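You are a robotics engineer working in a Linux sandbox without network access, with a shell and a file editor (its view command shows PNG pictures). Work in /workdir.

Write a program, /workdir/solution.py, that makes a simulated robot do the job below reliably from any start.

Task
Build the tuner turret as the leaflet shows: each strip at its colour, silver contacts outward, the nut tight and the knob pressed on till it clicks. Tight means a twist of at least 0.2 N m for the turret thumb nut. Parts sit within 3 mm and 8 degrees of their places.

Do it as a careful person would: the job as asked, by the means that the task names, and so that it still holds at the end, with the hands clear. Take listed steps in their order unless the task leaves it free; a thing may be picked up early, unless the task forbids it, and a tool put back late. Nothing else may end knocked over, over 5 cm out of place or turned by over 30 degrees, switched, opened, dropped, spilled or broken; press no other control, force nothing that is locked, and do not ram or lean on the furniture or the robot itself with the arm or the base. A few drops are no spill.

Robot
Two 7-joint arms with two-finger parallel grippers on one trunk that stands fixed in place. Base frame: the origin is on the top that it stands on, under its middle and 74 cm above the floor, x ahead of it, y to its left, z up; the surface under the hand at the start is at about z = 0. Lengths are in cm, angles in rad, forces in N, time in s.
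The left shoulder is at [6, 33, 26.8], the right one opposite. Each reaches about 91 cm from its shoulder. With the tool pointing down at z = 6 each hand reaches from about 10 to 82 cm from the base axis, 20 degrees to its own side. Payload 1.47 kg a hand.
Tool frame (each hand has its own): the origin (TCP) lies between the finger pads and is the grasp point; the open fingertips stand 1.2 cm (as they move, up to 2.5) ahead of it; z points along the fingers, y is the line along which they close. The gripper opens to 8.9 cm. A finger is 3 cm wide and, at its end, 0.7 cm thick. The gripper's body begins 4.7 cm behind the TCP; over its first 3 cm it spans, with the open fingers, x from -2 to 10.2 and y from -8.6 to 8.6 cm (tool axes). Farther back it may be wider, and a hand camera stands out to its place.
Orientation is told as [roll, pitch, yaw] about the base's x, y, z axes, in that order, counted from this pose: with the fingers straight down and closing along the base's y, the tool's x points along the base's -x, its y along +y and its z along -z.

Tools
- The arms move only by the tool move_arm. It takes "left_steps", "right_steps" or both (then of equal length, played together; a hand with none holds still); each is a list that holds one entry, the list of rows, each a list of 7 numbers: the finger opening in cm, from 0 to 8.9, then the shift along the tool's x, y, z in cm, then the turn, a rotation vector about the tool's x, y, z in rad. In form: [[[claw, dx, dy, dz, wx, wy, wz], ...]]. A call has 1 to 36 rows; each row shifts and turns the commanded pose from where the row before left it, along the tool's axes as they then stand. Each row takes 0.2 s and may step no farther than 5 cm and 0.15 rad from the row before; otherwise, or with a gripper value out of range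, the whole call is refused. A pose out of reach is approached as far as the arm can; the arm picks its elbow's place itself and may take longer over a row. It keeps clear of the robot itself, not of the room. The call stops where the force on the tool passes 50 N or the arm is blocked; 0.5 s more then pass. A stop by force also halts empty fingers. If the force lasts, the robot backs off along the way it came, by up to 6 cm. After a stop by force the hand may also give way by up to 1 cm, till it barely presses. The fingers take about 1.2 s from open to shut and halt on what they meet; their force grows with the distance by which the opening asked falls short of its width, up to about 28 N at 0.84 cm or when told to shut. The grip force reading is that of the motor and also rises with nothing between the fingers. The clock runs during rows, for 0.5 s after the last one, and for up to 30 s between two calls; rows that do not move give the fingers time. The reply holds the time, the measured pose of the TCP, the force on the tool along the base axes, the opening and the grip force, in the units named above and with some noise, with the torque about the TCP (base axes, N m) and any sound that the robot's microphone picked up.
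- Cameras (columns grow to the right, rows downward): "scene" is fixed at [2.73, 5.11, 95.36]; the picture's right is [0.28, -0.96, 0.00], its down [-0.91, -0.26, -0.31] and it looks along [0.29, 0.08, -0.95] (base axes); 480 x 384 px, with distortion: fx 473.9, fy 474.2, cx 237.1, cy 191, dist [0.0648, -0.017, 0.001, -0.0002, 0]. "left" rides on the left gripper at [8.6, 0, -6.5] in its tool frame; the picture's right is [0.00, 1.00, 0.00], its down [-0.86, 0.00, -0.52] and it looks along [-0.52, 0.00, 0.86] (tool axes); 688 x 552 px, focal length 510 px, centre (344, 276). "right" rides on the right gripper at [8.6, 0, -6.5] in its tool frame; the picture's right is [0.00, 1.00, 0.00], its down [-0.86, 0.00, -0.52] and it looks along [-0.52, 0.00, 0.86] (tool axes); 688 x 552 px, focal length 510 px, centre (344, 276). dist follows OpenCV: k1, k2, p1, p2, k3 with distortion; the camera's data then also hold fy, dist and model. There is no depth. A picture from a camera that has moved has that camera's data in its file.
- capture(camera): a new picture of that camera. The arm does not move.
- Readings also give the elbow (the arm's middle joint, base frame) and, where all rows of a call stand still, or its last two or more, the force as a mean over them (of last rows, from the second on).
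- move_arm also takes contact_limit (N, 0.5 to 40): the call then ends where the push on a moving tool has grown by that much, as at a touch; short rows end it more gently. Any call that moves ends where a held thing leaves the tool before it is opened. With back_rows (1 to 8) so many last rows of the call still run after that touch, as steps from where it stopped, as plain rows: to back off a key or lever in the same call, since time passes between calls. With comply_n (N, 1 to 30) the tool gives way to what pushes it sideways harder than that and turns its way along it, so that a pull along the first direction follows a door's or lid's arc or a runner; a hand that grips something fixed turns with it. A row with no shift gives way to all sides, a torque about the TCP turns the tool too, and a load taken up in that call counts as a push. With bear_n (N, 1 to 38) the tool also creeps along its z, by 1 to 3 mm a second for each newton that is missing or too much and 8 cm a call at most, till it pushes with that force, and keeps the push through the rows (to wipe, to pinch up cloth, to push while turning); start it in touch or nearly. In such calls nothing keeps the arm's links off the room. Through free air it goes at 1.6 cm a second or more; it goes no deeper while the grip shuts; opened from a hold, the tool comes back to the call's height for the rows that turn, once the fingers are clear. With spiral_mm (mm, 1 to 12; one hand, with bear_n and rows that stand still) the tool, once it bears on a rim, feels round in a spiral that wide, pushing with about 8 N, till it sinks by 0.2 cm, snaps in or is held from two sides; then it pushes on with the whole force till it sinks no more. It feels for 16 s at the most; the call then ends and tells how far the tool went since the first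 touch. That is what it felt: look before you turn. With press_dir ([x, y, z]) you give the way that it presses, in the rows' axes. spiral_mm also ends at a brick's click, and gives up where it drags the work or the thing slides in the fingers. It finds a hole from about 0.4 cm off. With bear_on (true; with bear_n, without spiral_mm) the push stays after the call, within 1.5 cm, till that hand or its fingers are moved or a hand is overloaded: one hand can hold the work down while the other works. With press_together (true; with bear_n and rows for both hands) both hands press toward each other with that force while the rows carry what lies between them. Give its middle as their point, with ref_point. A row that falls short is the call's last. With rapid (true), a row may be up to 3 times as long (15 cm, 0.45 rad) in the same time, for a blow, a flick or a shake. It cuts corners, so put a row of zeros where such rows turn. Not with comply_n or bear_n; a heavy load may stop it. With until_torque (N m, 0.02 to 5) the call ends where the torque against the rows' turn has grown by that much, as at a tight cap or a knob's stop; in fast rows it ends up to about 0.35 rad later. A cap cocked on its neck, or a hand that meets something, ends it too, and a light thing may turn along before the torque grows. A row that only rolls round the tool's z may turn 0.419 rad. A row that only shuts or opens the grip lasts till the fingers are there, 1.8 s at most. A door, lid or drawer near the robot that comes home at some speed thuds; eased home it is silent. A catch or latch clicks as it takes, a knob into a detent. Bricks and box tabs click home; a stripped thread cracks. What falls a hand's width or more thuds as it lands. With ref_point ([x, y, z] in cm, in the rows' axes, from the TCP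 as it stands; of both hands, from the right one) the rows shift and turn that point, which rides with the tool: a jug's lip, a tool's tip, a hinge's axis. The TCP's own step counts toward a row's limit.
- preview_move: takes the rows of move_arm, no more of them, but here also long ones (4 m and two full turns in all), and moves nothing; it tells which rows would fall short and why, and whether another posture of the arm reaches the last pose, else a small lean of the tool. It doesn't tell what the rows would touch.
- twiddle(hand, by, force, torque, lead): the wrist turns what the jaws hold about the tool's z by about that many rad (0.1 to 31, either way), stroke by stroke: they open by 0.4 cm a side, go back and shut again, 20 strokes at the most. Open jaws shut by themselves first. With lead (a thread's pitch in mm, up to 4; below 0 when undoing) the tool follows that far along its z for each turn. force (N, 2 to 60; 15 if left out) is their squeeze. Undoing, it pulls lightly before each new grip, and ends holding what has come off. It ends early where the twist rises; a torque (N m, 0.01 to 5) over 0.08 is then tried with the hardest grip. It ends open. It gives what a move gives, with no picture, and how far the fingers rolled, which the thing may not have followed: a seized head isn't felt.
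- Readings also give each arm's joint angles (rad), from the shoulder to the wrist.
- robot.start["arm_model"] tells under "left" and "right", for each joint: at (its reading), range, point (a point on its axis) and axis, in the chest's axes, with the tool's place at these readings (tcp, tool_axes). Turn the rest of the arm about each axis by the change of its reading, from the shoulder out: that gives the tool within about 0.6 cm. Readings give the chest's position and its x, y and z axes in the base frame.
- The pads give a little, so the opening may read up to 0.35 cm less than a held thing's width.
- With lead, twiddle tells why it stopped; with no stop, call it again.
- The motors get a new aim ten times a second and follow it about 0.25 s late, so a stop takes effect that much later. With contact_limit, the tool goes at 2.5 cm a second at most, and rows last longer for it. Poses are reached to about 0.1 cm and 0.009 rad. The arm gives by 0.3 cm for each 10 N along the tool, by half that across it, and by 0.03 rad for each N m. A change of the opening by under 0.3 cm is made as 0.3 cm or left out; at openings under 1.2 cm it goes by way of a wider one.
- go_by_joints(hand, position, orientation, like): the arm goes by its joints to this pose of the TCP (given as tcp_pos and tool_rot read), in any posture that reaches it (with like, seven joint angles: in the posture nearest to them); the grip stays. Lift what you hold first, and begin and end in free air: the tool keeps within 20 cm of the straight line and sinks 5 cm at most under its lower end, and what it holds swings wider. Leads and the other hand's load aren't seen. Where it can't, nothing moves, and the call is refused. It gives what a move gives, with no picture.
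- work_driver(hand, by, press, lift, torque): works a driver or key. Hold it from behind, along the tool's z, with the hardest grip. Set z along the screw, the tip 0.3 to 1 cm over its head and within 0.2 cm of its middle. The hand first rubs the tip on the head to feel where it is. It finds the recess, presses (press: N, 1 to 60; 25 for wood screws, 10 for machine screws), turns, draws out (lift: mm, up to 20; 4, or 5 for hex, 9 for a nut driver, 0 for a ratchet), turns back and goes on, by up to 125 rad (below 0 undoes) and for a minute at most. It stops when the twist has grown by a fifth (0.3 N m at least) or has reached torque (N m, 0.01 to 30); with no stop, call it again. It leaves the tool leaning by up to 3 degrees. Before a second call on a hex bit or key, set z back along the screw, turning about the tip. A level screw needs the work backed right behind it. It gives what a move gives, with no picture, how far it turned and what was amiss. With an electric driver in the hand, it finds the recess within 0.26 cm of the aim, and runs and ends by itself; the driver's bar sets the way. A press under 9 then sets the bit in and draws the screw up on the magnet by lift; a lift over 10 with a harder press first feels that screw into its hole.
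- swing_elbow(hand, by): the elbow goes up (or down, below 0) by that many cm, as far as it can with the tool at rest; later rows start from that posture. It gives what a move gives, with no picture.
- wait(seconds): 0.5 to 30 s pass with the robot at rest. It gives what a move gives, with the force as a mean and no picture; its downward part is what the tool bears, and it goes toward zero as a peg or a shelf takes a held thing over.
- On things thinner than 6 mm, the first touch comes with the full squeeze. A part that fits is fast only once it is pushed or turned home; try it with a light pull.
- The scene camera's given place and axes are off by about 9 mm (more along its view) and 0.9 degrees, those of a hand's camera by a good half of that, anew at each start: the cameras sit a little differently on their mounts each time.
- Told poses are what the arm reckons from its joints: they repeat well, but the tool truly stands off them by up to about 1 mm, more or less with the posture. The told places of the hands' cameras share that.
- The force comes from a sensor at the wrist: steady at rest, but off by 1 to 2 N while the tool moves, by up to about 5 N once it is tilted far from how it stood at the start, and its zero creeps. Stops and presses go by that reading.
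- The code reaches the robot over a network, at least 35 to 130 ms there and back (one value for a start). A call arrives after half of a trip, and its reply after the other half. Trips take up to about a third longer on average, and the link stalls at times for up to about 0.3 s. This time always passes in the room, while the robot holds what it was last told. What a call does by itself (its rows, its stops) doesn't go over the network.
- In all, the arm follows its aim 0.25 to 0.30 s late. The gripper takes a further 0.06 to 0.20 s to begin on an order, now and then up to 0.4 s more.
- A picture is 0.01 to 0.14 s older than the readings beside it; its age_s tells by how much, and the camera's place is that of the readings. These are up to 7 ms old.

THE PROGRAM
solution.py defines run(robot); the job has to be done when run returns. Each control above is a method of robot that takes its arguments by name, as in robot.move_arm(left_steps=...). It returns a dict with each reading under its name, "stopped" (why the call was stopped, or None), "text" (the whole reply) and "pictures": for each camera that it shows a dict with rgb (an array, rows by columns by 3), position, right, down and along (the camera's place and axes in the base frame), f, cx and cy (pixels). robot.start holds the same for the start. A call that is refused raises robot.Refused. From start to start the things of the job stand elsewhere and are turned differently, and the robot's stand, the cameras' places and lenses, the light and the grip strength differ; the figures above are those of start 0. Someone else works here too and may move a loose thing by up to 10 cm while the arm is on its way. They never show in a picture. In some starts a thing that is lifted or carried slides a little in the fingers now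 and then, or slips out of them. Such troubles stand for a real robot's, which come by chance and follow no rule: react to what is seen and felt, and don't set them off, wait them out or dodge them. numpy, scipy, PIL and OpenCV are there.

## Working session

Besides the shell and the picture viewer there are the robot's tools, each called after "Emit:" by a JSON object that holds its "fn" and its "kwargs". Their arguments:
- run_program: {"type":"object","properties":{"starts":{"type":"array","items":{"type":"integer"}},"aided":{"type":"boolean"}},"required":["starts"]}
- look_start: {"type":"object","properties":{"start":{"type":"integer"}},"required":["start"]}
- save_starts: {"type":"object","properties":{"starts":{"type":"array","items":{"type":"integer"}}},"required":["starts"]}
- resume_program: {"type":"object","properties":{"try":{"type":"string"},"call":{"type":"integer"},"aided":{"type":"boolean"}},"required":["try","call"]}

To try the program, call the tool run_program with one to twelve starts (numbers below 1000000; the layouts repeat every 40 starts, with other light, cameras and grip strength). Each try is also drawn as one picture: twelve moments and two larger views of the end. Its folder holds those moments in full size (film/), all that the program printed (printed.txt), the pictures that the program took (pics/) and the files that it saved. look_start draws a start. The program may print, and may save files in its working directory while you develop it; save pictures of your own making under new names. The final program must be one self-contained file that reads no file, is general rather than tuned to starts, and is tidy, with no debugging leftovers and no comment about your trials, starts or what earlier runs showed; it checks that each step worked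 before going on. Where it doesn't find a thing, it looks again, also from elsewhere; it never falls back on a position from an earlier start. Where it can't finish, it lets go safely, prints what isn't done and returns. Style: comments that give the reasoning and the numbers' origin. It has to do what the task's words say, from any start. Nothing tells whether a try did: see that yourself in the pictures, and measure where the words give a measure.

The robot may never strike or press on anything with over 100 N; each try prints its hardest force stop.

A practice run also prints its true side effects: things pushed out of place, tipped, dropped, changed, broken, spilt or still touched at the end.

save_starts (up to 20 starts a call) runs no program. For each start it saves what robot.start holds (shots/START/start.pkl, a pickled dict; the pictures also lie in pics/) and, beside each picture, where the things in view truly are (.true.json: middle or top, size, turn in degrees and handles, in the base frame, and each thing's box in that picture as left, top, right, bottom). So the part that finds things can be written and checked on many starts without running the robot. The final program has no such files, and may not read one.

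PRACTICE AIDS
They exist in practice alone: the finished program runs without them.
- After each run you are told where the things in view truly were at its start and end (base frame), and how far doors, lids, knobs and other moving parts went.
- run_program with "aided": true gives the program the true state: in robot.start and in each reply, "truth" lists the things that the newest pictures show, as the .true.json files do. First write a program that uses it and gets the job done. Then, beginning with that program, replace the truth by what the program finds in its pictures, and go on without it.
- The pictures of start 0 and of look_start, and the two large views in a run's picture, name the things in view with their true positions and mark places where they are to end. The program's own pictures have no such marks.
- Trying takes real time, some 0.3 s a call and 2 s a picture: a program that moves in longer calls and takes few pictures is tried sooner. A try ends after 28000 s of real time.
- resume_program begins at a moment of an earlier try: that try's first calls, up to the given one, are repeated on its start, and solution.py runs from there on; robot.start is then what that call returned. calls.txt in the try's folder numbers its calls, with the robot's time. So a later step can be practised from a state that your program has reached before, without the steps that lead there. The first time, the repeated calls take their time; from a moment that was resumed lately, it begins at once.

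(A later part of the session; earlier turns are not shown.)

```bash
cd /workdir && cat src/g_task.py
```

```text
# ---------------------------------------------------------------------------------------------
# The job.
# ---------------------------------------------------------------------------------------------

FINGER = 2.5                # the fingertips stand this far ahead of the TCP when nearly shut
CARRY = TRAVEL_FLOOR + 0.5  # height of a carried thing's underside
SLOT_RADIUS = 3.3           # from the spindle to the middle of a seated strip's head
YAWS = np.arange(12) * PI / 6
# Close to its own column an arm only gets there with the hand leaning.
PITCHES = ((0.0,), (-0.17, 0.17), (-0.3, 0.3), (-0.45, 0.45), (-0.6, 0.6))
# Before they are screwed or pressed home, these two rest higher than their seats.
REST = {NUT: 14.0, KNOB: 14.95}
EARLY = 1.2                 # a strip is let go this far over the bottom of a socket, and slides down the rest
TIGHT = 0.27                # N m; the task asks for 0.2, and the pads slip on the nut at about 0.33


def grasp_pose(thing, place, yaw, pitch):
    """The tool pose that holds the thing at this place.

    A leaning finger, 3 cm wide, dips one corner; the low parts are taken near that corner."""
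    R = tool_axes(yaw, pitch)
    x = np.clip(-3 * pitch, -0.9, 0.9) if isinstance(thing, Part) else 0.0
    return place + (thing.tips + (1.5 - abs(x)) * abs(np.sin(pitch))) * UP - R @ [x, 0, FINGER], R


def approach(thing, yaw, pitch):
    """The way to a thing on the bench, for 1 cm up: along the fingers, which gets under the mast's beam.
    Only a strip has to leave its socket straight up."""
    along = tool_axes(yaw, pitch)[:, 2]
    return along / along[2] if isinstance(thing, Part) else UP


def way_down(place, way_up=UP):
    """Places on a straight line from carrying height to this one."""
    return [place + height * way_up for height in np.linspace(CARRY - place[2], 0, 4)]


def descent(thing, place, yaw, pitch, way_up=UP):
    return [grasp_pose(thing, point, yaw, pitch) for point in way_down(place, way_up)]


def release(thing, place):
    """Where a thing is let go that is to end up at this place."""
    return place + EARLY * UP if isinstance(thing, Strip) else place


def strip_ways(strip, pose, side, solids):
    """The ways (cost, thing, its frame, tool pose) to take a strip that lies or leans: those that can stand it up, with
    the fingers at its head and pointing toward its foot, and those that can lay it flat, the best first."""
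    middle, R, standing, laying = pose[:3], stray_axes(pose, side), [], []
    for tool, grip, lack, skew in stray_grips(StripShape, middle, R, solids):
        along, width = tool[1][:, 2], StripShape.grips[grip].width
        lean, slant = np.arccos(np.clip([-along[2], -along @ R[:, 2]], -1, 1))
        if grip < 2 and not skew and slant < 1.35:
            standing.append(((lean ** 2 + slant ** 2) / 2 + lack, strip, (middle - 3.4 * R[:, 2], R), tool))
        if abs(slant - PI / 2) < 0.9:
            up = np.cross(R[:, 2], np.cross(R[:, 2], along)) / np.sin(slant)
            under = min(-0.6, ((tool[0] - middle + finger_points(width) @ tool[1].T) @ up).min())
            frame = middle + under * up, np.c_[R[:, 2], np.cross(up, R[:, 2]), up]
            laying.append((lean ** 2 + lack + 2 * skew + 0.1 * grip - under / 2, Thing(strip.name, 1.2, 3.4, width, 0, 0), frame, tool))
    return standing, sorted(laying, key=lambda way: way[0])


def part_ways(part, pose, solids):
    """The ways to take a part and set it down more upright, the best first. The hand leans one way to take it and the
    other to let it go, which turns it by up to 115 degrees. From within 75 degrees a disc topples upright; nut and
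    knob may need a second turn."""
    shape, middle, R, ways = PartShape(part), pose[:3], stray_axes(pose, 0), []
    hull = np.vstack([circle(radius, z, 24)[0] for radius, *ends in shape.body for z in ends])
    for (place, axes), grip, lack, _ in stray_grips(shape, middle, R, solids):
        width = shape.grips[grip].width
        balls = hand_balls(width + 1.0)
        balls = balls[balls[:, 2] < -3]
        if (place[2] + balls[:, :3] @ axes[2] - balls[:, 3]).min() < 1.1:
            continue
        # For each lean of the hand at the end: which way is up, the part's tilt, and how far it has to fall.
        leans = np.arange(-1.1, 1.5, 0.03)
        ups = np.c_[np.sin(leans), 0 * leans, -np.cos(leans)] @ axes.T
        tilts = np.arccos(np.clip(abs(ups @ R[:, 2]) if part is COLLAR else ups @ R[:, 2], -1, 1))
        lowest = ((hull @ R.T) @ ups.T).min(0)
        under = np.min([lowest, ((place - middle + finger_points(width) @ axes.T) @ ups.T).min(0) - 0.1,
                        ((place - middle + balls[:, :3] @ axes.T) @ ups.T - balls[:, 3:]).min(0) - 1.5], 0)
        costs = 1.5 * tilts + 8 * np.maximum(tilts - 1.15, 0) + 0.3 * (lowest - under) + 0.1 * leans ** 2
        k = np.where(lowest - under < 3.5, costs, np.inf).argmin()
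        frame = middle + under[k] * ups[k], np.c_[np.cross(axes[:, 1], ups[k]), axes[:, 1], ups[k]]
        cost = costs[k] + lack + 0.3 * np.arccos(-axes[2, 2]) ** 2
        ways.append((cost, Thing(part.name, -2 * under[k], part.radius, width, 0, 0), frame, (place, axes)))
    ways.sort(key=lambda way: way[0])
    return [(cost - ways[0][0], *way) for cost, *way in ways if cost < ways[0][0] + AWKWARD]


class Hold:
    """How a thing sits in a hand: its underside and its axes in the tool's frame."""

    def __init__(self, thing, hand, tool, frame):
        self.thing, self.hand = thing, hand
        self.offset, self.axes = (frame[0] - tool[0]) @ tool[1], tool[1].T @ frame[1]

    def tool_pose(self, place, yaw):
        R = turn(2, yaw) @ self.axes.T
        return place - R @ self.offset, R

    def underside(self, tool):
        return tool[0] + tool[1] @ self.offset

    def balls(self):
        points = np.vstack([circle(self.thing.radius, z, 4)[0] for z in np.arange(0.4, self.thing.height, 2)])
        return np.c_[self.offset + points @ self.axes.T, np.full(len(points), 0.4)]


class Job:
    def __init__(self, robot):
        self.rig = Rig(robot)
        self.strips = [Strip(slot) for slot in range(12)]
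        self.drum = self.block = None       # x, y and yaw
        self.sockets = None                 # the one that each strip stands in
        self.drums = {}                     # the drum as each calibrated arm reckons it, up to 0.2 cm apart
        self.views = []                     # of the whole bench
        self.done = []

    # ----- Getting to know the bench -----

    def look_at(self, target, distance, yaws, slant, hands=None):
        """A picture of `target` toward one of these yaws, or None if no hand gets there."""
        rig = self.rig
        stop = rig.travel((rig.stops(hands or self.drums or HANDS,
                                     {(yaw, spin): [look_pose(target, distance, yaw, slant, spin)]
                                      for yaw in yaws for spin in spins}, 8.9, cost=spins[-1])
                           for spins in ((0.0,), (-0.8, 0.8), (-1.6, 1.6), (-2.6, 2.6))), 8.9)
        return stop and rig.look(stop.hand)

    def more_views(self):
        """Yields pictures of the bench piece by piece, for a thing that hasn't been found yet."""
        for x in (22, 6, 38):
            for y in self.rig.wall - np.array([46, 68, 24]):
                view = self.look_at(np.array([x, y, 0]), 40, YAWS, 0.25)
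                if view:
                    yield view

    def find(self, name, finder):
        """What the finder makes of the pictures of the bench; more are taken until it succeeds."""
        for extra in chain([[]], ([view] for view in self.more_views())):
            self.views += extra
            found = finder(self.views)
            if found is not None:
                return found
        raise Trouble(f"the {name} wasn't found")

    def prepare(self):
        rig = self.rig
        wall = find_wall(rig.view("left", rig.robot.start["pictures"]["left"]))
        rig.wall = wall or SHOULDER["left"][1] + 15         # while unseen, as close as the arm allows
        tag("survey")
        for hand, y in (("right", -12), ("right", 14), ("left", min(rig.wall - 20, 48))):
            view = self.look_at(np.array([26, y, 0]), 48, (0.5, -0.5, 0, PI / 2, -PI / 2), 0.0, [hand])
            self.views += [view] if view else []
        rig.wall = wall or self.find("wall", lambda views: find_wall(views[-1]))
        self.drum = self.find("drum", find_drum)
        # The leaflet stands behind the drum, where the fingers may have hidden its edge so far.
        self.views += filter(None, [self.look_at(np.array([42, self.drum[1], 0]), 45, (0.0, 0.5, -0.5), 0.35)])
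        leaflets = find_leaflets(*bench_map(self.views))
        log("leaflets", [(s.place, s.half, s.axes[1, 0].round(2)) for s in leaflets])
        if leaflets:
            rig.solids = {f"leaflet {k}": solid for k, solid in enumerate(leaflets)}
        # Other jobs stand to the right, with a leaflet each and a picture tube 20 cm tall.
        rig.solids["neighbours"] = Solid(self.drum[:2] + [40, -100], LEAFLET_TOP, half=(46, 50))
        tag("cal")
        for hand in HANDS:
            self.calibrate(hand)
        if not self.drums:
            raise Trouble("no camera made out the drum")
        rig.solids.update(spindle=Solid(self.drum, SPINDLE_TOP, radius=0.3, gap=0.0), drum=Solid(self.drum, 9.7, radius=4.5),
                          base=Solid(self.drum, 1.4, half=(6.8, 6.8), yaw=self.drum[2]))
        self.block = self.find("block of strips", lambda views: find_block(views, rig.wall))
        tag("block")
        self.read_block()
        for part in PARTS:
            self.search(part, self.views)

    def calibrate(self, hand):
        """Looks at the drum from all round, with the tool upright as it will be at work."""
        rig, views = self.rig, []
        stops = rig.stops([hand], {k: [(at_height(self.drum, 21.5) + 2 * heading(yaw), tool_axes(yaw))]
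                                   for k, yaw in enumerate(YAWS)}, 6.0)
        sides = np.unique([stop.choice for stop in stops if stop.cost < AWKWARD])
        for count in (4, 3) if len(sides) >= 4 else ():
            for side in sides[np.linspace(4 - count, len(sides), count, endpoint=False).astype(int)]:
                if rig.travel([[stop for stop in stops if stop.choice == side]], 6.0):
                    views.append(rig.look(hand))
            # A view from straight above tells a shift of the camera from a tilt.
            if rig.travel([rig.stops([hand], {(yaw, side): [look_pose(at_height(self.drum, 0) + side * heading(yaw + PI / 2), 30, yaw)]
                                              for yaw in YAWS[sides] for side in (-5, 5)}, 6.0)], 6.0):
                views.append(rig.look(hand))
            drum, support = calibrate(views, self.drum) if len(views) >= 4 else (None, 0)
            if support > 0.5:
                self.drum = self.drums[hand] = drum
                return

    def read_block(self):
        """Looks at the strips twice, from their front or back, so that no glare falsifies a colour."""
        sides = self.block[2] + np.array([0, PI])
        looks = (self.look_at(at_height(self.block, 5), 30, sides + offset, CAMERA_TILT) for offset in (0.25, -0.25, 0.0, 0.4, -0.4))
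        views = list(islice(filter(None, looks), 2))
        if not views:
            raise Trouble("the strips can't be seen from close by")
        block = np.mean([align_block(view, self.block) for view in views], 0)
        block, self.sockets = read_block(views, block)
        self.place_block(block)

    def place_block(self, block):
        self.block = block
        self.rig.solids["block"] = Solid(block, HEAD_TOP, half=BLOCK_HALF, yaw=block[2])
        for strip, socket in zip(self.strips, self.sockets):
            strip.place = at_height(block, HEAD_TOP - strip.height) + turn(2, block[2]) @ SOCKETS[socket]
            strip.yaw = block[2]

    def follow_block(self, strip):
        """Looks whether the block, with the strips after this one still in it, has been moved."""
        for distance, slant in ((40, 0.2), (50, 0.0)):
            view = self.look_at(at_height(self.block, 3), distance, YAWS, slant)
            block = view and find_block([view], self.rig.wall, self.sockets[strip.slot:], self.block[2])
            if block is not None:
                log("block moved by", block - self.block)
                if norm((block - self.block) * [1, 1, 8]) > 0.35:       # else the first, closer looks are the better ones
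                    self.place_block(block)
                return

    def search(self, part, views):
        """Finds a part in these pictures, else round its last place, else anywhere on the bench."""
        last = part.place
        gone = [place for other in PARTS[:PARTS.index(part)] for place in other.misses + [other.place]]    # old pictures show them

        def doubt(place):
            # The job's parts are laid out within 33 cm of the drum; a part that was moved is within 10 of where it was.
            astray = abs(place[1] - self.drum[1]) - 33 if last is None else norm(place - last[:2]) - 12
            return np.clip(0.03 * astray, 0, 0.3) + 0.3 * sum(norm(place - spot[:2]) < 1.5 for spot in part.misses + gone)

        nearby = (self.look_at(last, 36, YAWS[k:k + 4], 0.3) for k in (0, 4, 8) if last is not None)
        best = -1, None, None
        for batch in chain([views], ([view] for view in chain(nearby, self.more_views()) if view)):
            for view in batch:
                for score, place in spot_part(view, part):
                    if score - doubt(place) > best[0]:
                        best = score - doubt(place), at_height(place, 0), view
            if best[0] > 0.62:
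                break
        log("search", part.name, best[:2])
        if best[0] < 0.3:
            raise Trouble(f"the {part.name} wasn't found")
        _, part.place, part.view = best

    # ----- Taking a thing -----

    def seats(self, thing):
        """Where the thing belongs, and the yaws at which it may be put there."""
        if isinstance(thing, Strip):
            angle = self.drum[2] + SLOT_ANGLES[thing.slot]
            return at_height(self.drum, thing.seat) + SLOT_RADIUS * heading(angle), [angle]
        return at_height(self.drum, thing.seat), YAWS

    def grasps(self, thing, hands, goal, goal_yaws):
        """Yields tiers of stops over the thing from which it can be taken and brought to `goal`."""
        rig, strip = self.rig, isinstance(thing, Strip)
        # A strip fits between its neighbours only when it is held by its flanks.
        turns = (PI, 0.0) if strip else YAWS
        crowding = {angle: 0.0 if strip else 20 * clutter(thing.view, thing, angle) for angle in turns}
        for pitches in PITCHES:
            tier = []
            for hand, pitch in product(hands, pitches):
                starts = rig.stops([hand], {angle: descent(thing, thing.place, thing.yaw + angle, pitch,
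< truncated lines 271-426 >
...            self.true_star(hold.hand, tool)
                elif isinstance(thing, Strip):
                    self.check_strip(thing, hold.hand, tool)
                return
            except Setback as setback:
                reason = setback
                log("SETBACK", setback, getattr(setback, "place", ""))
            self.back_off(thing)
            if isinstance(reason, Slip):
                self.regain(thing, reason.place)
            elif isinstance(thing, Strip):
                self.regain(thing, thing.place)
            else:
                self.search(thing, [rig.look(rig.busy)])
            if norm(thing.place - self.seats(thing)[0]) < 1.2:      # it fell just where it belongs
                if thing is STAR:
                    hand, yaw, _, centre = self.over_spindle(STAR, STAR.seat, STAR.width + 1.0, (0.0,))
                    self.true_star(hand, grasp_pose(STAR, at_height(centre, STAR.seat), yaw, 0.0))
                return
        raise Trouble(reason)

    def back_off(self, thing):
        rig = self.rig
        if rig.claw[rig.busy] < thing.width + 1:
            rig.grip(rig.busy, thing.width + 1.0)
        rig.rise(rig.busy)

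    # ----- A thing that has gone astray -----

    def nooks(self, thing):
        """In detail, the solids that it may lie on or lean against, and the holes that it may have slid into."""
        block, R = self.block, turn(2, self.block[2])
        solids = list(dict(self.rig.solids, block=Solid(block, BLOCK_TOP, half=BLOCK_HALF, yaw=block[2]),
                           drum=Solid(self.drum, DRUM_TOP, radius=4.4), mast=Solid((0, 0), 7, radius=5)).values())
        solids += [Solid(SHOULDER[hand], top, radius) for hand in HANDS for top, radius in ((11, 5.2), (1.2, 7))]
        for part in PARTS:
            if part in self.done:
                solids += [Solid(self.drum, part.seat + high, radius) for radius, _, high in part.body]
            elif part is not thing:
                solids.append(Solid(part.place, part.height, part.radius))
        holes = []
        for strip, socket in zip(self.strips, self.sockets):
            seat, (yaw,) = self.seats(strip)
            if strip in self.done:
                solids.append(Solid(seat, seat[2] + strip.height, half=(0.6, 0.6), yaw=yaw))
            else:
                holes.append(Hole(seat, yaw, DRUM_TOP))
            if strip in self.done or strip is thing:
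                place = at_height(block, HEAD_TOP - strip.height) + R @ SOCKETS[socket]
                holes += [Hole(place, block[2], BLOCK_TOP), Hole(place + 2 * SHAFT * R[:, 0], block[2] + PI, BLOCK_TOP)]
            else:
                solids.append(Solid(strip.place, HEAD_TOP, half=(0.6, 0.6), yaw=strip.yaw))
        return solids, holes if isinstance(thing, Strip) else [Hole(at_height(self.drum, REST.get(thing, thing.seat)), 0.0, 0.0)]

    def seek(self, thing, near, solids, holes):
        """Looks for it from three sides, then closer at what seems to be it; if in vain, farther afield."""
        around = [near + 22 * heading(yaw) for yaw in YAWS[::2]]
        for target in [near] + [place for place in around if place[0] > -8 and place[1] < self.rig.wall - 3] + [near]:
            target, slant = at_height(target, 2), 0.4
            for distance, reach, yaws in ((40, 18, YAWS), (30, 3, YAWS + PI / 3)):
                views = list(filter(None, (self.look_at(target, distance, yaws[k:k + 3], slant) for k in (0, 4, 8))))
                if not views:
                    break
                log("SEEK", thing.name, reach, target.round(2).tolist(), len(views))
                sighting = find_stray(views, thing, target, reach, solids, holes)
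                target, slant = sighting.pose[:3], 0.4 + 0.3 * abs(np.cos(sighting.pose[4]))    # a steep one from lower down
            else:
                if sighting.score > 1.3:
                    return sighting
        raise Trouble(f"the {thing.name} wasn't found")

    def stray_stops(self, ways, goals, solids):
        """Stops over a stray thing from which one of these ways to take it leads on to one of the goals (place, yaw)."""
        rig, found = self.rig, []
        for (cost, thing, frame, tool), hand in product(ways, HANDS):
            hold, claw = Hold(thing, hand, tool, frame), thing.width + 1.0
            poses = [(tool[0] + height * UP, tool[1]) for height in np.linspace(CARRY, 0, 4)]
            cost += AWKWARD * sum(norm(stop.pose[0] - poses[0][0]) < 0.8 for stop in rig.shunned)
            starts = rig.stops([hand], {0: poses}, claw, cost, solids=solids)
            onward = {}
            for k, (place, yaw) in enumerate(goals if starts else ()):
                end, axes = hold.tool_pose(place + EARLY * UP, yaw)
                if clearance(end + np.vstack([finger_points(thing.width), finger_points(claw)]) @ axes.T, solids).min() > 0.2:
                    onward[k] = [hold.tool_pose(point, yaw) for point in way_down(release(thing, place))]
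            end = min(rig.stops([hand], onward, claw, solids=solids), key=lambda stop: stop.cost, default=None)
            found += [start._replace(cost=start.cost + end.cost, choice=(thing, frame, tool, *goals[end.choice]))
                      for start in starts if end]
        return found

    def strip_grasps(self, strip, sighting, solids, holes):
        """Yields tiers of stops over a strip that lies or leans. Its foot is too small to stand it on the bench, so it
        goes into a free socket. If no hand can do that, it is first laid out in the open so that one can."""
        sockets = [(hole.place, hole.yaw) for hole in holes if hole.rim == BLOCK_TOP]
        standing, laying = strip_ways(strip, sighting.pose, sighting.side, solids)
        yield self.stray_stops(standing, sockets, solids)
        spot = self.free_spot()
        handy = (yaw for yaw in sighting.pose[3] + 5 * YAWS[1:] if any(stop.cost < AWKWARD for stop in self.stray_stops(
            strip_ways(strip, np.r_[spot + 0.6 * UP, yaw, PI / 2], sighting.side, solids)[0], sockets, solids)))
        goals = [(spot, yaw) for yaw in islice(handy, 4)]
        log("handy", spot, [round(np.degrees(yaw)) % 360 for _, yaw in goals])
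        for k in range(0, len(laying) if goals else 0, 10):
            yield self.stray_stops(laying[k:k + 10], goals, solids)

    def part_grasps(self, part, sighting, solids):
        """Yields tiers of stops over a part that has to be turned up or brought out into the open."""
        ways, spot, litter = part_ways(part, sighting.pose, solids), self.free_spot(), Litter(self.views)
        for k in range(0, len(ways), 6):
            yield self.stray_stops(ways[k:k + 6], [(spot, yaw) for yaw in YAWS], solids + [litter])

    def regain(self, thing, near):
        """Finds the thing and sees to it that it can be fetched as at first: a strip in a socket, a part upright
        in the open. One that has fallen into its own place stays there."""
        rig, strip = self.rig, isinstance(thing, Strip)
        for _ in range(10):
            if strip:
                self.follow_block(thing)
            solids, holes = self.nooks(thing)
            homes = [hole.place for hole in holes if hole.rim == BLOCK_TOP or norm(hole.place - self.seats(thing)[0]) < 1]
            sighting = self.seek(thing, near, solids, holes)
            near, R = sighting.pose[:3], stray_axes(sighting.pose, sighting.side)
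            compare_stray(thing, sighting)
            foot = near - thing.height / 2 * UP
            in_the_open = not strip and foot[2] < 0.2 and min(solid.distance(foot) for solid in solids) > thing.radius + 0.5
            if (abs(R[2, 2]) if thing is COLLAR else R[2, 2]) > 0.99 and (in_the_open or norm(foot - homes).min() < 0.6):
                thing.place, thing.yaw = foot, np.arctan2(R[1, 0], R[0, 0]) * strip
                thing.view = rig.look(rig.busy)
                return
            stop = rig.travel(self.strip_grasps(thing, sighting, solids, holes) if strip else self.part_grasps(thing, sighting, solids), 1.7)
            if stop is None:
                raise Trouble(f"the fingers can't get at the {thing.name}")
            load, frame, tool, place, yaw = stop.choice
            log("stray", stop.hand, "stand" if load is thing else "lay", load.width, round(stop.cost, 1), tool[0], tool_angles(tool[1]), place, round(yaw, 2))
            try:
                self.put_down(self.seize(load, frame, stop, tool, 8.0), place, [yaw], solids)
                if load is thing:
                    return
                near = place
            except Setback as setback:
                log("SETBACK stray", setback, getattr(setback, "place", ""))
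                if isinstance(setback, Slip):
                    near = setback.place
                else:
                    thing.misses.append(near)
                self.back_off(load)
        raise Trouble(f"the {thing.name} can't be stood up")

    # ----- Finishing touches -----

    def check_strip(self, strip, hand, tool):
        """Looks whether the strip, let go from the pose `tool`, slid home, and pushes it there if not."""
        rig, (seat, (yaw,)) = self.rig, self.seats(strip)
        rig.swivel(hand, 0.4)               # else the spindle may hide the head
        view = rig.look(hand)
        lift = head_lift(view, seat + at_height(sight_drum(view, self.drums[hand]) - self.drum[:2], 0), yaw)
        log("lift", lift)
        if lift < 0.35:
            return
        # Shut fingertips that lean meet the head at its edge, 0.6 cm off its middle.
        along = tool[1][:, 2]
        home = seat + (strip.height + 0.6 * norm(along[:2]) / -along[2]) * UP - FINGER * along
        rig.grip(hand, 0.0)
        rig.glide(hand, home + 3 * UP, tool[1])
        rig.glide(hand, home - 0.1 * UP, step=0.3, contact_limit=10)
        stuck = rig.pose(hand)[0][2] > home[2] + 0.25
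        rig.rise(hand)
        if stuck:
            raise Trouble(f"the {strip.name} doesn't go all the way into its slot")

    def true_star(self, hand, tool):
        """Turns the star till its teeth point at the strips. Its hub has flats, so any grip turns it a
        little, but not one from the pose `tool` in which it was let go."""
        rig, seat = self.rig, at_height(self.drums[hand], STAR.seat)
        for _ in range(4):
            pose, support = fit_star(rig.look(hand), seat)
            off = wrap(pose[2] - self.drum[2], PI / 6)
            log("star", support, np.degrees(off))
            if abs(off) < 0.05:
                return
            rig.glide(hand, tool[0] + 2 * UP, tool[1])
            rig.glide(hand, tool[0] + 0.05 * UP, step=0.5, contact_limit=6)
            rig.grip(hand, 0.0)
            tool = seat + turn(2, -off) @ (tool[0] - seat), turn(2, -off) @ tool[1]
            rig.glide(hand, tool[0] + 0.05 * UP, tool[1])
            rig.grip(hand, STAR.width + 1.0)
            rig.rise(hand)
        raise Trouble("the detent star doesn't stay in line with the strips")

    def over_spindle(self, thing, height, claw, rolls):
        """Brings an upright hand over the spindle, with room to go down to the thing at `height` and to
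        roll by one of `rolls`. Returns the hand, its yaw, that roll and the spindle's place."""
        rig, place = self.rig, at_height(self.drum, height)
        stop = rig.travel((rig.stops(self.drums, {(yaw, roll): descent(thing, place, yaw, 0.0) for yaw in YAWS}, claw, k, roll)
                           for k, roll in enumerate(rolls)), claw)
        if stop is None:
            raise Trouble(f"no hand gets straight over the {thing.name}")
        return stop.hand, *stop.choice, sight_drum(rig.look(stop.hand), self.drums[stop.hand])

    def tighten(self):
        """Runs the nut down its six turns with a light grip, then pulls it tight with the hardest."""
        rig, claw, height = self.rig, NUT.width + 1.2, REST[NUT]
        hand, yaw, roll, centre = self.over_spindle(NUT, NUT.seat, claw, (2.4, 1.2))
        wanted, firm, seated = TIGHT, 0, False
        for _ in range(int(55 / roll) + 10):
            rig.glide(hand, *grasp_pose(NUT, at_height(centre, height), yaw, 0.0), claw=claw, step=1.0)
            if not seated:
                seated = rig.call("twiddle", hand=hand, by=roll, force=15, torque=0.08, lead=1.25)["stopped"]
                rig.aim[hand] = rig.pose(hand)
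                height = max(NUT.seat, height - 0.125 * roll / (2 * PI))
                continue
            rig.grip(hand, 0.0)
            # The torque is counted from the grip's own, so it has to be reached three times.
            if rig.rows(hand, [[0.0, 0, 0, 0, 0, 0, 0.05]] * 20, until_torque=wanted)["stopped"]:
                firm += 1
            else:
                wanted, seated = max(0.23, wanted - 0.02), firm > 0
            rig.grip(hand, claw)
            if firm == 3:
                break
        rig.rise(hand)
        if firm < 3:
            raise Trouble("the thumb nut didn't get tight")

    def press_knob(self):
        """Presses on the middle of the knob with the fingers shut, harder each time, until it clicks."""
        rig = self.rig
        hand, _, _, centre = self.over_spindle(KNOB, KNOB.seat + KNOB.height - KNOB.tips, 0.0, (0.0,))
        rig.glide(hand, at_height(centre, KNOB.seat + KNOB.height - 0.3 + FINGER), step=0.2, contact_limit=4)
        clicked = any("heard: snap" in rig.rows(hand, [[0.0, *STILL]] * 15, bear_n=force)["text"] for force in (28, 33, 38))
        rig.rise(hand)
        if not clicked:
            raise Trouble("the knob didn't click")

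    def build(self):
        """The leaflet's steps: the strips by their numbers, then the stack on the spindle."""
        self.prepare()
        for thing in self.strips + PARTS:
            tag(thing.name)
            self.fit(thing)
            if thing is NUT:
                self.tighten()
            if thing is KNOB:
                self.press_knob()
            self.done.append(thing)
            self.rig.shunned.clear()

    def withdraw(self):
        """Puts down what a hand still holds, and takes the arms out of the way."""
        rig = self.rig
        for hold in list(rig.holds.values()):
            try:
                self.put_back(hold)
            except Trouble:                 # then straight down, onto whatever is there
                place = rig.aim[hold.hand][0] - hold.underside(rig.aim[hold.hand])[2] * UP
                rig.holds.pop(hold.hand, None)
                rig.glide(hold.hand, place, step=0.5, contact_limit=4)
                self.let_go(hold)
        for hand in HANDS:
            rig.rise(hand)
            rig.park(hand)


def run(robot):
    job = Job(robot)
    try:
        job.build()
    except Trouble as trouble:
        print(f"Stopped: {trouble}. Not done:", ", ".join(thing.name for thing in job.strips + PARTS if thing not in job.done))
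    try:
        job.withdraw()
    except Trouble as trouble:
        print(f"The arms aren't put away: {trouble}.")
```

```bash
cd /workdir && sed -n 268,430p src/g_task.py
```

```text
            tier = []
            for hand, pitch in product(hands, pitches):
                starts = rig.stops([hand], {angle: descent(thing, thing.place, thing.yaw + angle, pitch,
                                                           approach(thing, angle, pitch)) for angle in turns},
                                   thing.width + 1.8, cost=3 * abs(pitch))
                ends = rig.stops([hand] if starts else [],
                                 {angle: descent(thing, goal, goal_yaws[0] + angle, pitch) for angle in turns}, thing.width + 1)
                for start in starts:
                    onward = [end for end in ends if end.choice == start.choice or not strip]
                    if onward:
                        costs = toil(start.posture, np.array([end.posture for end in onward])) + [end.cost for end in onward]
                        tier.append(start._replace(cost=start.cost + costs.min() - 1 + crowding[start.choice],
                                                   choice=(thing.yaw + start.choice, pitch)))
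            yield tier

    def locate(self, thing, view):
        """Corrects the thing's place by a close look."""
        if isinstance(thing, Strip):
            place = find_head(view, thing.place, thing.yaw)
        else:
            place = find_part(view, thing, thing.place)
        if place is None:
            thing.misses.append(thing.place)
            raise Setback(f"the {thing.name} isn't where it was")
        thing.place = at_height(place, thing.place[2])
        compare(thing)

    def take(self, thing, stop):
        """Takes the thing from this stop above it."""
        rig, hand = self.rig, stop.hand
        log("take", thing.name, hand, stop.choice, thing.place)
        rig.way_up = approach(thing, *stop.choice)
        heights = (9.5,) if isinstance(thing, Strip) else (CARRY, 6.0)
        for height in heights if hand in self.drums else ():
            rig.glide(hand, *grasp_pose(thing, thing.place + height * rig.way_up, *stop.choice))
            self.locate(thing, rig.look(hand))
        tool = grasp_pose(thing, thing.place, *stop.choice)
        return self.seize(thing, (thing.place, turn(2, thing.yaw)), stop, tool, 2.5)

    def seize(self, thing, frame, stop, tool, feel):
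        """Goes down to the pose `tool`, the last `feel` cm gently, and lifts the thing whose place and axes are `frame`."""
        rig, hand = self.rig, stop.hand
        rig.glide(hand, tool[0] + feel * rig.way_up, tool[1], claw=max(rig.claw[hand], thing.width + 1.0))
        rig.glide(hand, *tool, step=0.5, contact_limit=6)
        if norm(rig.pose(hand)[0] - tool[0]) > 0.3:
            rig.shunned.append(stop)
            raise Setback(f"the fingers met something over the {thing.name}")
        hold = Hold(thing, hand, rig.aim[hand], frame)
        if abs(rig.grip(hand, 0.0) - thing.width) > 0.3:
            raise Setback(f"the fingers missed the {thing.name}")
        rig.holds[hand] = hold
        rig.rise(hand)
        return hold

    def fetch(self, thing):
        """Takes the thing with a hand that can also fit it."""
        rig, claw = self.rig, thing.width + 1.8
        stop = rig.travel(self.grasps(thing, self.drums, *self.seats(thing)), claw)
        if stop:
            return self.take(thing, stop)
        if isinstance(thing, Part):
            # Either hand may first bring it out to a free spot in the middle, where both get at it.
            spot, view = self.free_spot(), self.look_at(thing.place, 28, YAWS, 0.35)
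            if view:
                self.locate(thing, view)
                stop = rig.travel(self.grasps(thing, HANDS, spot, YAWS), claw)
            if stop:
                self.put_down(self.take(thing, stop), spot, YAWS)
                raise Setback(f"the {thing.name} has to be taken anew")
        raise Trouble(f"no arm reaches the {thing.name}")

    # ----- Putting it somewhere -----

    def carry(self, hold, place, yaws, solids=None):
        """Brings the thing over a place; returns the yaw at which it got there, or None."""
        rig = self.rig
        ways = {yaw: [hold.tool_pose(point, yaw) for point in way_down(place)] for yaw in yaws}
        stop = rig.travel([rig.stops([hold.hand], ways, solids=solids)])
        return stop and stop.choice

    def sink(self, hold, place, yaw, slack):
        """Lowers the thing to a place, feeling for the hole where it sticks; tells whether it got there."""
        rig, hand = self.rig, hold.hand
        rig.glide(hand, *hold.tool_pose(place - 0.3 * UP, yaw), step=0.3, contact_limit=5)
        for feel in ({}, {"spiral_mm": 3}, {"spiral_mm": 3}, None):
            there = hold.underside(rig.pose(hand))[2] < place[2] + slack
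            if there or feel is None:
                return there
            rig.rows(hand, [[0.0, *STILL]] * 3, bear_n=4, press_dir=(-hold.axes[:, 2]).tolist(), **feel)

    def let_go(self, hold):
        self.rig.holds.pop(hold.hand, None)
        self.rig.grip(hold.hand, hold.thing.width + 1.0)
        self.rig.rise(hold.hand)

    def free_spot(self):
        """A place near the middle of the bench with 6 cm of bare bench round it, well off anything tall."""
        free = Litter(self.views).room > 6
        for solid in self.rig.solids.values():
            free &= solid.distance(MAP + 3 * UP) > 9 if solid.top > 3 else True
        if not free.any():
            raise Trouble("there is no free spot on the bench")
        return MAP[free][norm(MAP[free] - [30, 5, 0]).argmin()]

    def put_back(self, hold):
        if isinstance(hold.thing, Strip):
            self.put_down(hold, hold.thing.place, [hold.thing.yaw])
        else:
            self.put_down(hold, self.free_spot(), YAWS)

    def put_down(self, hold, place, yaws, solids=None):
        """Sets a thing on the bench or a strip into a socket."""
        rig, thing, strip = self.rig, hold.thing, isinstance(hold.thing, Strip)
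        yaw = self.carry(hold, release(thing, place), yaws, solids)
        if yaw is None:
            raise Trouble(f"the {thing.name} can't be put down")
        rig.glide(hold.hand, *hold.tool_pose(place + 3.5 * UP, yaw))
        there = self.sink(hold, release(thing, place) + 0.3 * strip * UP, yaw, 0.5 if strip else 1.0)
        self.let_go(hold)
        if strip and not there:
            raise Slip(thing, place)
        thing.place, thing.yaw = place, yaw if strip else 0.0

    def insert(self, hold):
        """Puts a strip into its slot or a part on the spindle."""
        rig, thing, hand = self.rig, hold.thing, hold.hand
        seat, yaws = self.seats(thing)
        # A strip is let go 1.4 cm early, before the fingers meet its neighbours' heads, and slides home.
        rim, gap, depth = (DRUM_TOP, 3.5, thing.seat + 1.7) if isinstance(thing, Strip) else (
            SPINDLE_TOP, 0.6, REST.get(thing, thing.seat))
        yaw = self.carry(hold, seat, yaws)
        for _ in range(0 if yaw is None else 3):
            # Looking at the drum from the very posture of the fitting takes out the arm's own error.
            view = rig.look(hand)
            compare(thing, hold, rig.pose(hand))
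            place = seat + at_height(sight_drum(view, self.drums[hand]) - self.drum[:2], 0)
            rig.glide(hand, *hold.tool_pose(at_height(place, rim + gap), yaw), step=1.5)
            try:
                home = self.sink(hold, at_height(place, depth), yaw, 0.7)
            except Slip as slip:
                if slip.place[2] > rim - 0.8:
                    raise
                home = True                 # once in the slot or on the spindle, it can only slide down
            if home:
                tool = rig.pose(hand)
                self.let_go(hold)
                return tool
            rig.rise(hand)
        self.put_back(hold)
        raise Setback(f"the {thing.name} didn't go into place")

    def fit(self, thing):
        rig = self.rig
        for _ in range(8):
            try:
                hold = self.fetch(thing)
                tool = self.insert(hold)
                if thing is STAR:
                    self.true_star(hold.hand, tool)
                elif isinstance(thing, Strip):
                    self.check_strip(thing, hold.hand, tool)
                return
            except Setback as setback:
```

```bash
cd /workdir && cat src/f_rig.py && cat dev/hooks.py dev/build.py dev/final.py dev/rep.sh dev/drops.sh
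```

```text
# ---------------------------------------------------------------------------------------------
# The robot, with its commanded poses and what is known of the room.
# ---------------------------------------------------------------------------------------------

# An idle arm stands tall with its hand high in front; the left one leans away from the wall.
PARKING = {"left": np.array([-1.57, 0.25, 1.4, 0.7, 0.0, 1.3, 0.0]),
           "right": np.array([-0.1, -0.4, 0.0, 1.3, 0.0, 1.8, 0.0])}
LEG = np.array([0.45] * 6 + [1.0])      # over longer legs the robot may pick another posture than the one asked for
STILL = [0.0] * 6
AWKWARD = 4.0               # the cost of a tight posture or of turning the wrist over; plain moves cost 1 to 3

# A posture in which an arm may arrive at a pose; `choice` tells the caller which of its wishes that is.
Stop = namedtuple("Stop", "cost hand posture pose choice")


class Trouble(Exception):
    """A step didn't work out."""


class Setback(Trouble):
    """A step failed in a way that a new look and a new try may mend."""


class Slip(Setback):
    """A held thing is gone; `place` is where its underside was due by then."""

    def __init__(self, thing, place):
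        super().__init__(f"the {thing.name} slipped out of the fingers")
        self.place = place


def toil(start, goal):
    """The cost of going from one posture to others. Turning the wrist over swings the hand wide."""
    return norm((goal - start) * JOINT_WEIGHT) + AWKWARD * (goal[..., 5] * start[5] < 0)


class Rig:
    def __init__(self, robot):
        self.robot, self.now = robot, robot.start
        self.aim = {hand: self.pose(hand) for hand in HANDS}
        self.claw = {hand: min(8.9, self.opening(hand)) for hand in HANDS}
        self.holds = {}                     # what each hand carries
        self.lens = {hand: Camera() for hand in HANDS}
        self.parked = set()
        self.shunned = []                   # stops from which the hand didn't get down to a thing
        self.busy = "left"                  # the hand that travelled last
        self.way_up = UP                    # and the way by which it has to leave the work, for 1 cm up
        self.wall = None
        # Until the leaflet is found, all the room in which it may stand counts as taken.
        self.solids = {"leaflet": Solid((75, 0), LEAFLET_TOP, half=(38, 150), lean=0.4, gap=1.0)}

    def pose(self, hand):
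        roll, pitch, yaw = self.now[hand + "_tool_rot"]
        return np.array(self.now[hand + "_tcp_pos"], float), tool_axes(yaw, pitch, roll)

    def joints(self, hand):
        return np.array(self.now[hand + "_joint angles"]) * SIGN[hand]

    def opening(self, hand):
        return self.now[hand + "_opening"]

    def call(self, control, **arguments):
        """Works one of the robot's controls, and notices when a held thing is gone."""
        self.now = getattr(self.robot, control)(**arguments)
        for hand, hold in list(self.holds.items()):
            if self.opening(hand) < hold.thing.width - 0.5:
                del self.holds[hand]
                self.aim[hand] = self.pose(hand)
                raise Slip(hold.thing, hold.underside(self.pose(hand)))
        return self.now

    def view(self, hand, picture):
        return View(picture, self.pose(hand)[0], self.lens[hand], self.opening(hand))

    def look(self, hand):
        """A picture, taken once the arm has settled so that the pose read belongs to it."""
        self.call("wait", seconds=0.5)
        reply = self.robot.capture(camera=hand)
        keep(self, hand, reply)
        return self.view(hand, reply["pictures"][hand])

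    # ----- Straight moves -----

    def rows(self, hand, rows, **options):
        """Plays rows and keeps track of the commanded pose, from which the next rows count."""
        self.parked.discard(hand)
        self.claw[hand] = rows[-1][0]
        reply = self.call("move_arm", **{hand + "_steps": [[[float(v) for v in row] for row in rows]]}, **options)
        place, R = self.aim[hand]
        for row in rows:
            place, R = place + R @ row[1:4], R @ rotation(row[4:])
        self.aim[hand] = place, R
        if reply["stopped"] or "bear_n" in options or norm(self.pose(hand)[0] - place) > 0.5:
            self.aim[hand] = self.pose(hand)
        return reply

    def glide(self, hand, place, R=None, claw=None, step=3.0, **options):
        """Moves the tool along a straight line, in rows of `step` cm at most."""
        start, axes = self.aim[hand]
        shift = np.asarray(place, float) - start
        spin = np.zeros(3) if R is None else rotation_vector(axes.T @ R)
        count = int(np.clip(np.ceil(max(norm(shift) / step, norm(spin) / 0.12)), 1, 36))
        claw = self.claw[hand] if claw is None else claw
        return self.rows(hand, [[claw, *((axes @ rotation(spin * k / count)).T @ shift / count), *(spin / count)]
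                                for k in range(count)], **options)

    def rise(self, hand):
        """Takes the hand up to where it and its load may travel."""
        place, R = self.aim[hand]
        balls = self.tool_balls(hand)
        lift = TRAVEL_FLOOR + 0.6 - (place[2] + balls[:, :3] @ R[2] - balls[:, 3]).min()
        if lift > 2.5:
            self.glide(hand, place + 2 * self.way_up, step=1.0)     # gently while it is between other things
        if lift > 0.3:
            self.glide(hand, place + lift * self.way_up)
        self.way_up = UP

    def swivel(self, hand, angle):
        """Rolls the hand by this much, to the side with more room."""
        rolls = np.array([angle, -angle])
        spare = self.space(hand).margins(self.joints(hand) + rolls[:, None] * np.eye(7)[6], low=True).min(1)
        self.glide(hand, self.aim[hand][0], self.aim[hand][1] @ turn(2, rolls[spare.argmax()]))

    def grip(self, hand, claw):
        self.rows(hand, [[claw, *STILL]])
        return self.opening(hand)

    # ----- Ways through free air -----

    def tool_balls(self, hand):
        balls = hand_balls(min(8.9, self.opening(hand)))
        return np.vstack([balls, self.holds[hand].balls()]) if hand in self.holds else balls

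    def space(self, hand, claw=None, planning=False, solids=None):
        """What this arm has to keep clear of; for `planning` the other arm counts as parked."""
        other = other_hand(hand)
        centres, radii, _ = arm_balls(other, PARKING[other] if planning else self.joints(other), self.tool_balls(other))
        others = np.vstack([np.c_[centres[0], radii], column_balls(other)])
        return Space(hand, self.tool_balls(hand) if claw is None else hand_balls(claw), others, self.wall,
                     solids or list(self.solids.values()))

    def stops(self, hands, choices, claw=None, cost=0.0, roll=0.0, solids=None):
        """All postures that serve one of the choices; the less room they leave, the more they cost.

        Each choice is a list of tool poses: where to arrive, then where to go on to in straight lines."""
        found = []
        for hand in hands:
            space = self.space(hand, claw, True, solids)
            found += [Stop(cost + 0.4 * max(0, 3 - spare) + AWKWARD * (spare < 0.7), hand, q, poses[0], choice)
                      for choice, poses in choices.items() for q, spare in zip(*space.options(poses, roll)) if spare >= 0]
        return [stop._replace(cost=stop.cost + AWKWARD * sum(
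            other.hand == stop.hand and norm(other.posture - stop.posture) < 0.9 for other in self.shunned)) for stop in found]

    def travel(self, tiers, claw=None):
        """Takes a hand to the best stop that it can get to, and returns that stop or None.

        `tiers` yields lists of stops; a later one is only worked out if nothing good came before."""
        def effort(stop):
            share = 1.0 if stop.hand in self.holds else 0.6
            return stop.cost + share * toil(self.joints(stop.hand), stop.posture) + (other_hand(stop.hand) not in self.parked)

        stops, tries = [], 16
        for tier in chain(tiers, [None]):
            stops += tier or []
            while stops and tries:
                stop = min(stops, key=effort)
                if tier is not None and stop.cost >= AWKWARD:
                    break
                self.park(other_hand(stop.hand))
                if claw is not None and abs(claw - self.claw[stop.hand]) > 0.01:
                    self.grip(stop.hand, claw)
                log("travel", stop.hand, round(stop.cost, 1), round(effort(stop), 1), stop.posture)
                self.busy, start = stop.hand, self.joints(stop.hand)
                if self.go(stop.hand, stop.posture, stop.pose):
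                    return stop
                tries -= 1
                if self.now["stopped"] or norm(self.joints(stop.hand) - start) < 0.05:
                    stops = [s for s in stops if s.hand != stop.hand or norm(s.posture - stop.posture) > 0.5]
        return None

    def park(self, hand):
        for attempt in range(6):
            if hand in self.parked:
                return
            now = self.joints(hand)
            goal = np.r_[PARKING[hand][:6], np.clip(now[6], -2.5, 2.5) * (1 - attempt / 5)]
            if now[5] < 0 and attempt < 3:          # a wrist that is turned over may stay so
                goal[4:6] = 2.6 * np.sign(now[4]), -1.3
            if self.go(hand, goal, tool_pose(hand, goal)):
                self.parked.add(hand)
        if hand not in self.parked:
            raise Trouble(f"the {hand} arm can't get out of the way")

    def go(self, hand, goal, goal_pose):
        """Goes to a posture, in legs so short that the robot keeps to the planned way."""
        way = self.space(hand).route(self.joints(hand), goal)
        if way is None:
            log("no route")
            return False
        self.parked.discard(hand)
        legs = [q for a, b in zip(way, way[1:]) for q in np.linspace(a, b, int(np.abs((b - a) / LEG).max()) + 2)[1:]]
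        return all(self.leg(hand, q, goal_pose if q is legs[-1] else tool_pose(hand, q)) for q in legs)

    def leg(self, hand, q, pose, halvings=2):
        """Tells whether the arm got to this posture. A leg that is refused is often taken in halves."""
        try:
            reply = self.call("go_by_joints", hand=hand, position=pose[0].tolist(),
                              orientation=tool_angles(pose[1]).tolist(), like=(q * SIGN[hand]).tolist())
        except self.robot.Refused as refusal:
            log("refused", hand, self.joints(hand), q, refusal)
            half = (self.joints(hand) + q) / 2
            return (halvings > 0 and self.leg(hand, half, tool_pose(hand, half), halvings - 1)
                    and self.leg(hand, q, pose, halvings - 1))
        self.aim[hand] = self.pose(hand) if reply["stopped"] else pose
        log("leg", hand, "off", np.abs(self.joints(hand) - q).max().round(2), pose[0], self.space(hand).margins(self.joints(hand))[0].min().round(1))
        if reply["stopped"] and hand in self.holds:
            self.grip(hand, 0.0)            # shows whether the load is still there
        # With the wrist straight, joints 5 and 7 trade angles freely; so the links' places are compared.
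        planned, reached = arm_balls(hand, np.array([q, self.joints(hand)]), hand_balls(0))[0]
        return not reply["stopped"] and norm(reached - planned).max() < 5
import pickle
np.set_printoptions(precision=2,suppress=True,linewidth=220)
_N=[0]; _LOG=open('log.txt','w'); TAG=['']; TRUTH={}
def log(*a): print(*a,file=_LOG,flush=True)
def keep(rig,hand,reply):
    _N[0]+=1; pic=dict(reply['pictures'][hand]); name=f'v{_N[0]:03d}_{hand}_{TAG[0]}'
    for t in reply.get('truth') or []: TRUTH[t['name']]=t
    cv2.imwrite(name+'.png',pic.pop('rgb')[:,:,::-1])
    pickle.dump(dict(pic=pic,tcp=rig.pose(hand)[0],hand=hand,opening=rig.opening(hand),truth=reply.get('truth'),mount=rig.lens[hand].mount.copy(),gain=rig.lens[hand].gain.copy(),q=rig.joints(hand),hold=(rig.holds[hand].offset,rig.holds[hand].axes) if hand in rig.holds else None),open(name+'.pkl','wb'))
    log('picture',name)
_call=Rig.call
def _logged(self,control,**k):
    try: o=_call(self,control,**k)
    except Setback:
        log('LOST in',control,self.now['time_s'],self.now['stopped'],[l[:160] for l in self.now['text'].split('\n') if 'heard' in l]); raise
    extra=[l[:160] for l in o['text'].split('\n') if not any(l.startswith(x) for x in('time_s','left_','right_','chest','left joints','right joints','head','stops so'))]
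    h=k.get('hand') or ('left' if 'left_steps' in k else 'right')
    if control!='wait' and (control!='go_by_joints' or extra):
        log(f"  {control} {h} t={o['time_s']} p={o[h+'_tcp_pos']} F={o[h+'_ft_force']} o={o[h+'_opening']}",{a:b for a,b in k.items() if 'steps' not in a and a not in('press_dir','like','orientation','hand')} or '',extra or '')
    for hand,hold in self.holds.items():
        t=truth_of(hold.thing,{t['name']:t for t in o.get('truth') or []})
        if t:
            tool=self.pose(hand); A=tool[1]@hold.axes; e=(np.array(t['centre'])-hold.underside(tool)-A[:,2]*t['size'][2]/2)@tool[1]
            dt=t['tilt']-np.degrees(np.arccos(np.clip(A[2,2],-1,1)))
            if norm(e-getattr(hold,'_e',0))>0.25 or abs(dt-getattr(hold,'_t',0))>3:
                log('SLID',hold.thing.name,o['time_s'],control,e,'dtilt',round(dt),t['centre'],'open',o[hand+'_opening']); hold._e=e; hold._t=dt
    if any('leant' in l for l in extra): print('LEANT',o['time_s'],extra)
    return o
Rig.call=_logged
def tag(name): TAG[0]=name.replace(' strip','').split()[-1]; log('=====',name)
def compare(thing,hold=None,tool=None):
    key=thing.name.replace(' strip',' channel')
    for n,t in TRUTH.items():
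        if n.startswith(key) or (key.split()[-1] in n and 'channel' not in key):
            if hold is None: mid=thing.place+UP*t['size'][2]/2; yaw=thing.yaw
            else: A=tool[1]@hold.axes; mid=hold.underside(tool)+A[:,2]*t['size'][2]/2; yaw=np.arctan2(A[1,0],A[0,0])
            e=np.array(t['centre'])-mid
            log('TRUTH',n,'held' if hold else 'lying','err',e if hold is None else e@tool[1],'tilt',t.get('tilt'),'dyaw',round(np.degrees(wrap(np.radians(t['yaw']-90)-yaw,PI/6)),1))

def truth_of(thing,T):
    key=thing.name.replace(' strip',' channel')
    for n,t in T.items():
        if n.startswith(key) or (key.split()[-1] in n and 'channel' not in key): return t

def compare_stray(strip,s):
    t=truth_of(strip,TRUTH)
    log('STRAY',strip.name,'score',round(s.score,2),'side',s.side,'hole',bool(s.hole),s.pose,*(('err',s.pose[:3]-t['centre'],'tilt',round(np.degrees(s.pose[4])),t['tilt']) if t else ()))
"""python dev/build.py [extra.py ...]: joins src/*.py (and the extras) into solution.py"""
import glob,sys
parts=[open(f).read().strip('\n') for f in sorted(glob.glob('/workdir/src/*.py'))+sys.argv[1:]]
open('/workdir/solution.py','w').write('\n\n\n'.join(parts)+'\n')
"""python dev/final.py: joins src/*.py into solution.py without the development calls"""
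import glob,re,ast
text='\n\n\n'.join(open(f).read().strip('\n') for f in sorted(glob.glob('/workdir/src/*.py')))+'\n'
text=re.sub(r'(?m)^ *(log|keep|tag|compare|compare_stray)\(.*\n','',text)
text=text.replace(' as refusal:',':')
ast.parse(text)
open('/workdir/solution.py','w').write(text)
#!/bin/bash
# short report of runs
for d in "$@"; do echo "## $d $(cat $d/printed.txt | cut -c1-300 | tail -4)"; 
grep -h "SETBACK\|SLID\|LOST\|^refused\|no route\|stopped.*blocked\|^search\|^leg.*off \(0\.[3-9]\|[1-9]\)\|^lift \(0\.[3-9]\|[1-9]\)" $d/log.txt | grep -v "^search.*\(1\.0\|0\.[89]\)[0-9]*), arr" | cut -c1-200 | head -${N:-14}
echo "spirals $(grep -c spiral_mm $d/log.txt) legs $(grep -c '^leg' $d/log.txt) twiddles $(grep -c twiddle $d/log.txt) firm $(grep until_torque $d/log.txt | grep -c stopped)/$(grep -c until_torque $d/log.txt) snap $(grep -c snap $d/log.txt) thud $(grep -c thud $d/log.txt)"; done
#!/bin/bash
for d in "$@"; do echo "## $d"; python - $d <<'PY'
import sys,re
out=None
for l in open(sys.argv[1]+'/log.txt'):
    if l.startswith('DROP'): 
        if out: print(out)
        out=l.split()[1]+' h'+l.split()[4]+':'
    elif out is None:
        if l.startswith(('SETBACK','TROUBLE')): print('   extra',l[:100].strip())
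    elif l.startswith('STRAY'):
        m=re.match(r'STRAY (\w+) strip score ([\d.]+) side (\d) hole (\w+) \[(.*?)\]',l); p=m[5].split()
        out+=f" see({m[2]} s{m[3]}{' hole' if m[4]=='True' else ''} {float(p[0]):.0f},{float(p[1]):.0f},{float(p[2]):.1f})"
    elif l.startswith('stray'): out+=' '+l.split()[1][0]+l.split()[2]
    elif l.startswith('SETBACK') and not (out.endswith(':')): out+=' !'+('missed' if 'missed' in l else 'met' if 'met' in l else 'slip' if 'slipped' in l else l[8:40])
    elif l.startswith('TROUBLE'): print(out,'XX',l[8:50].strip()); out=None
    elif l.startswith('FITTED'): print(out,'OK'); out=None
PY
done
```

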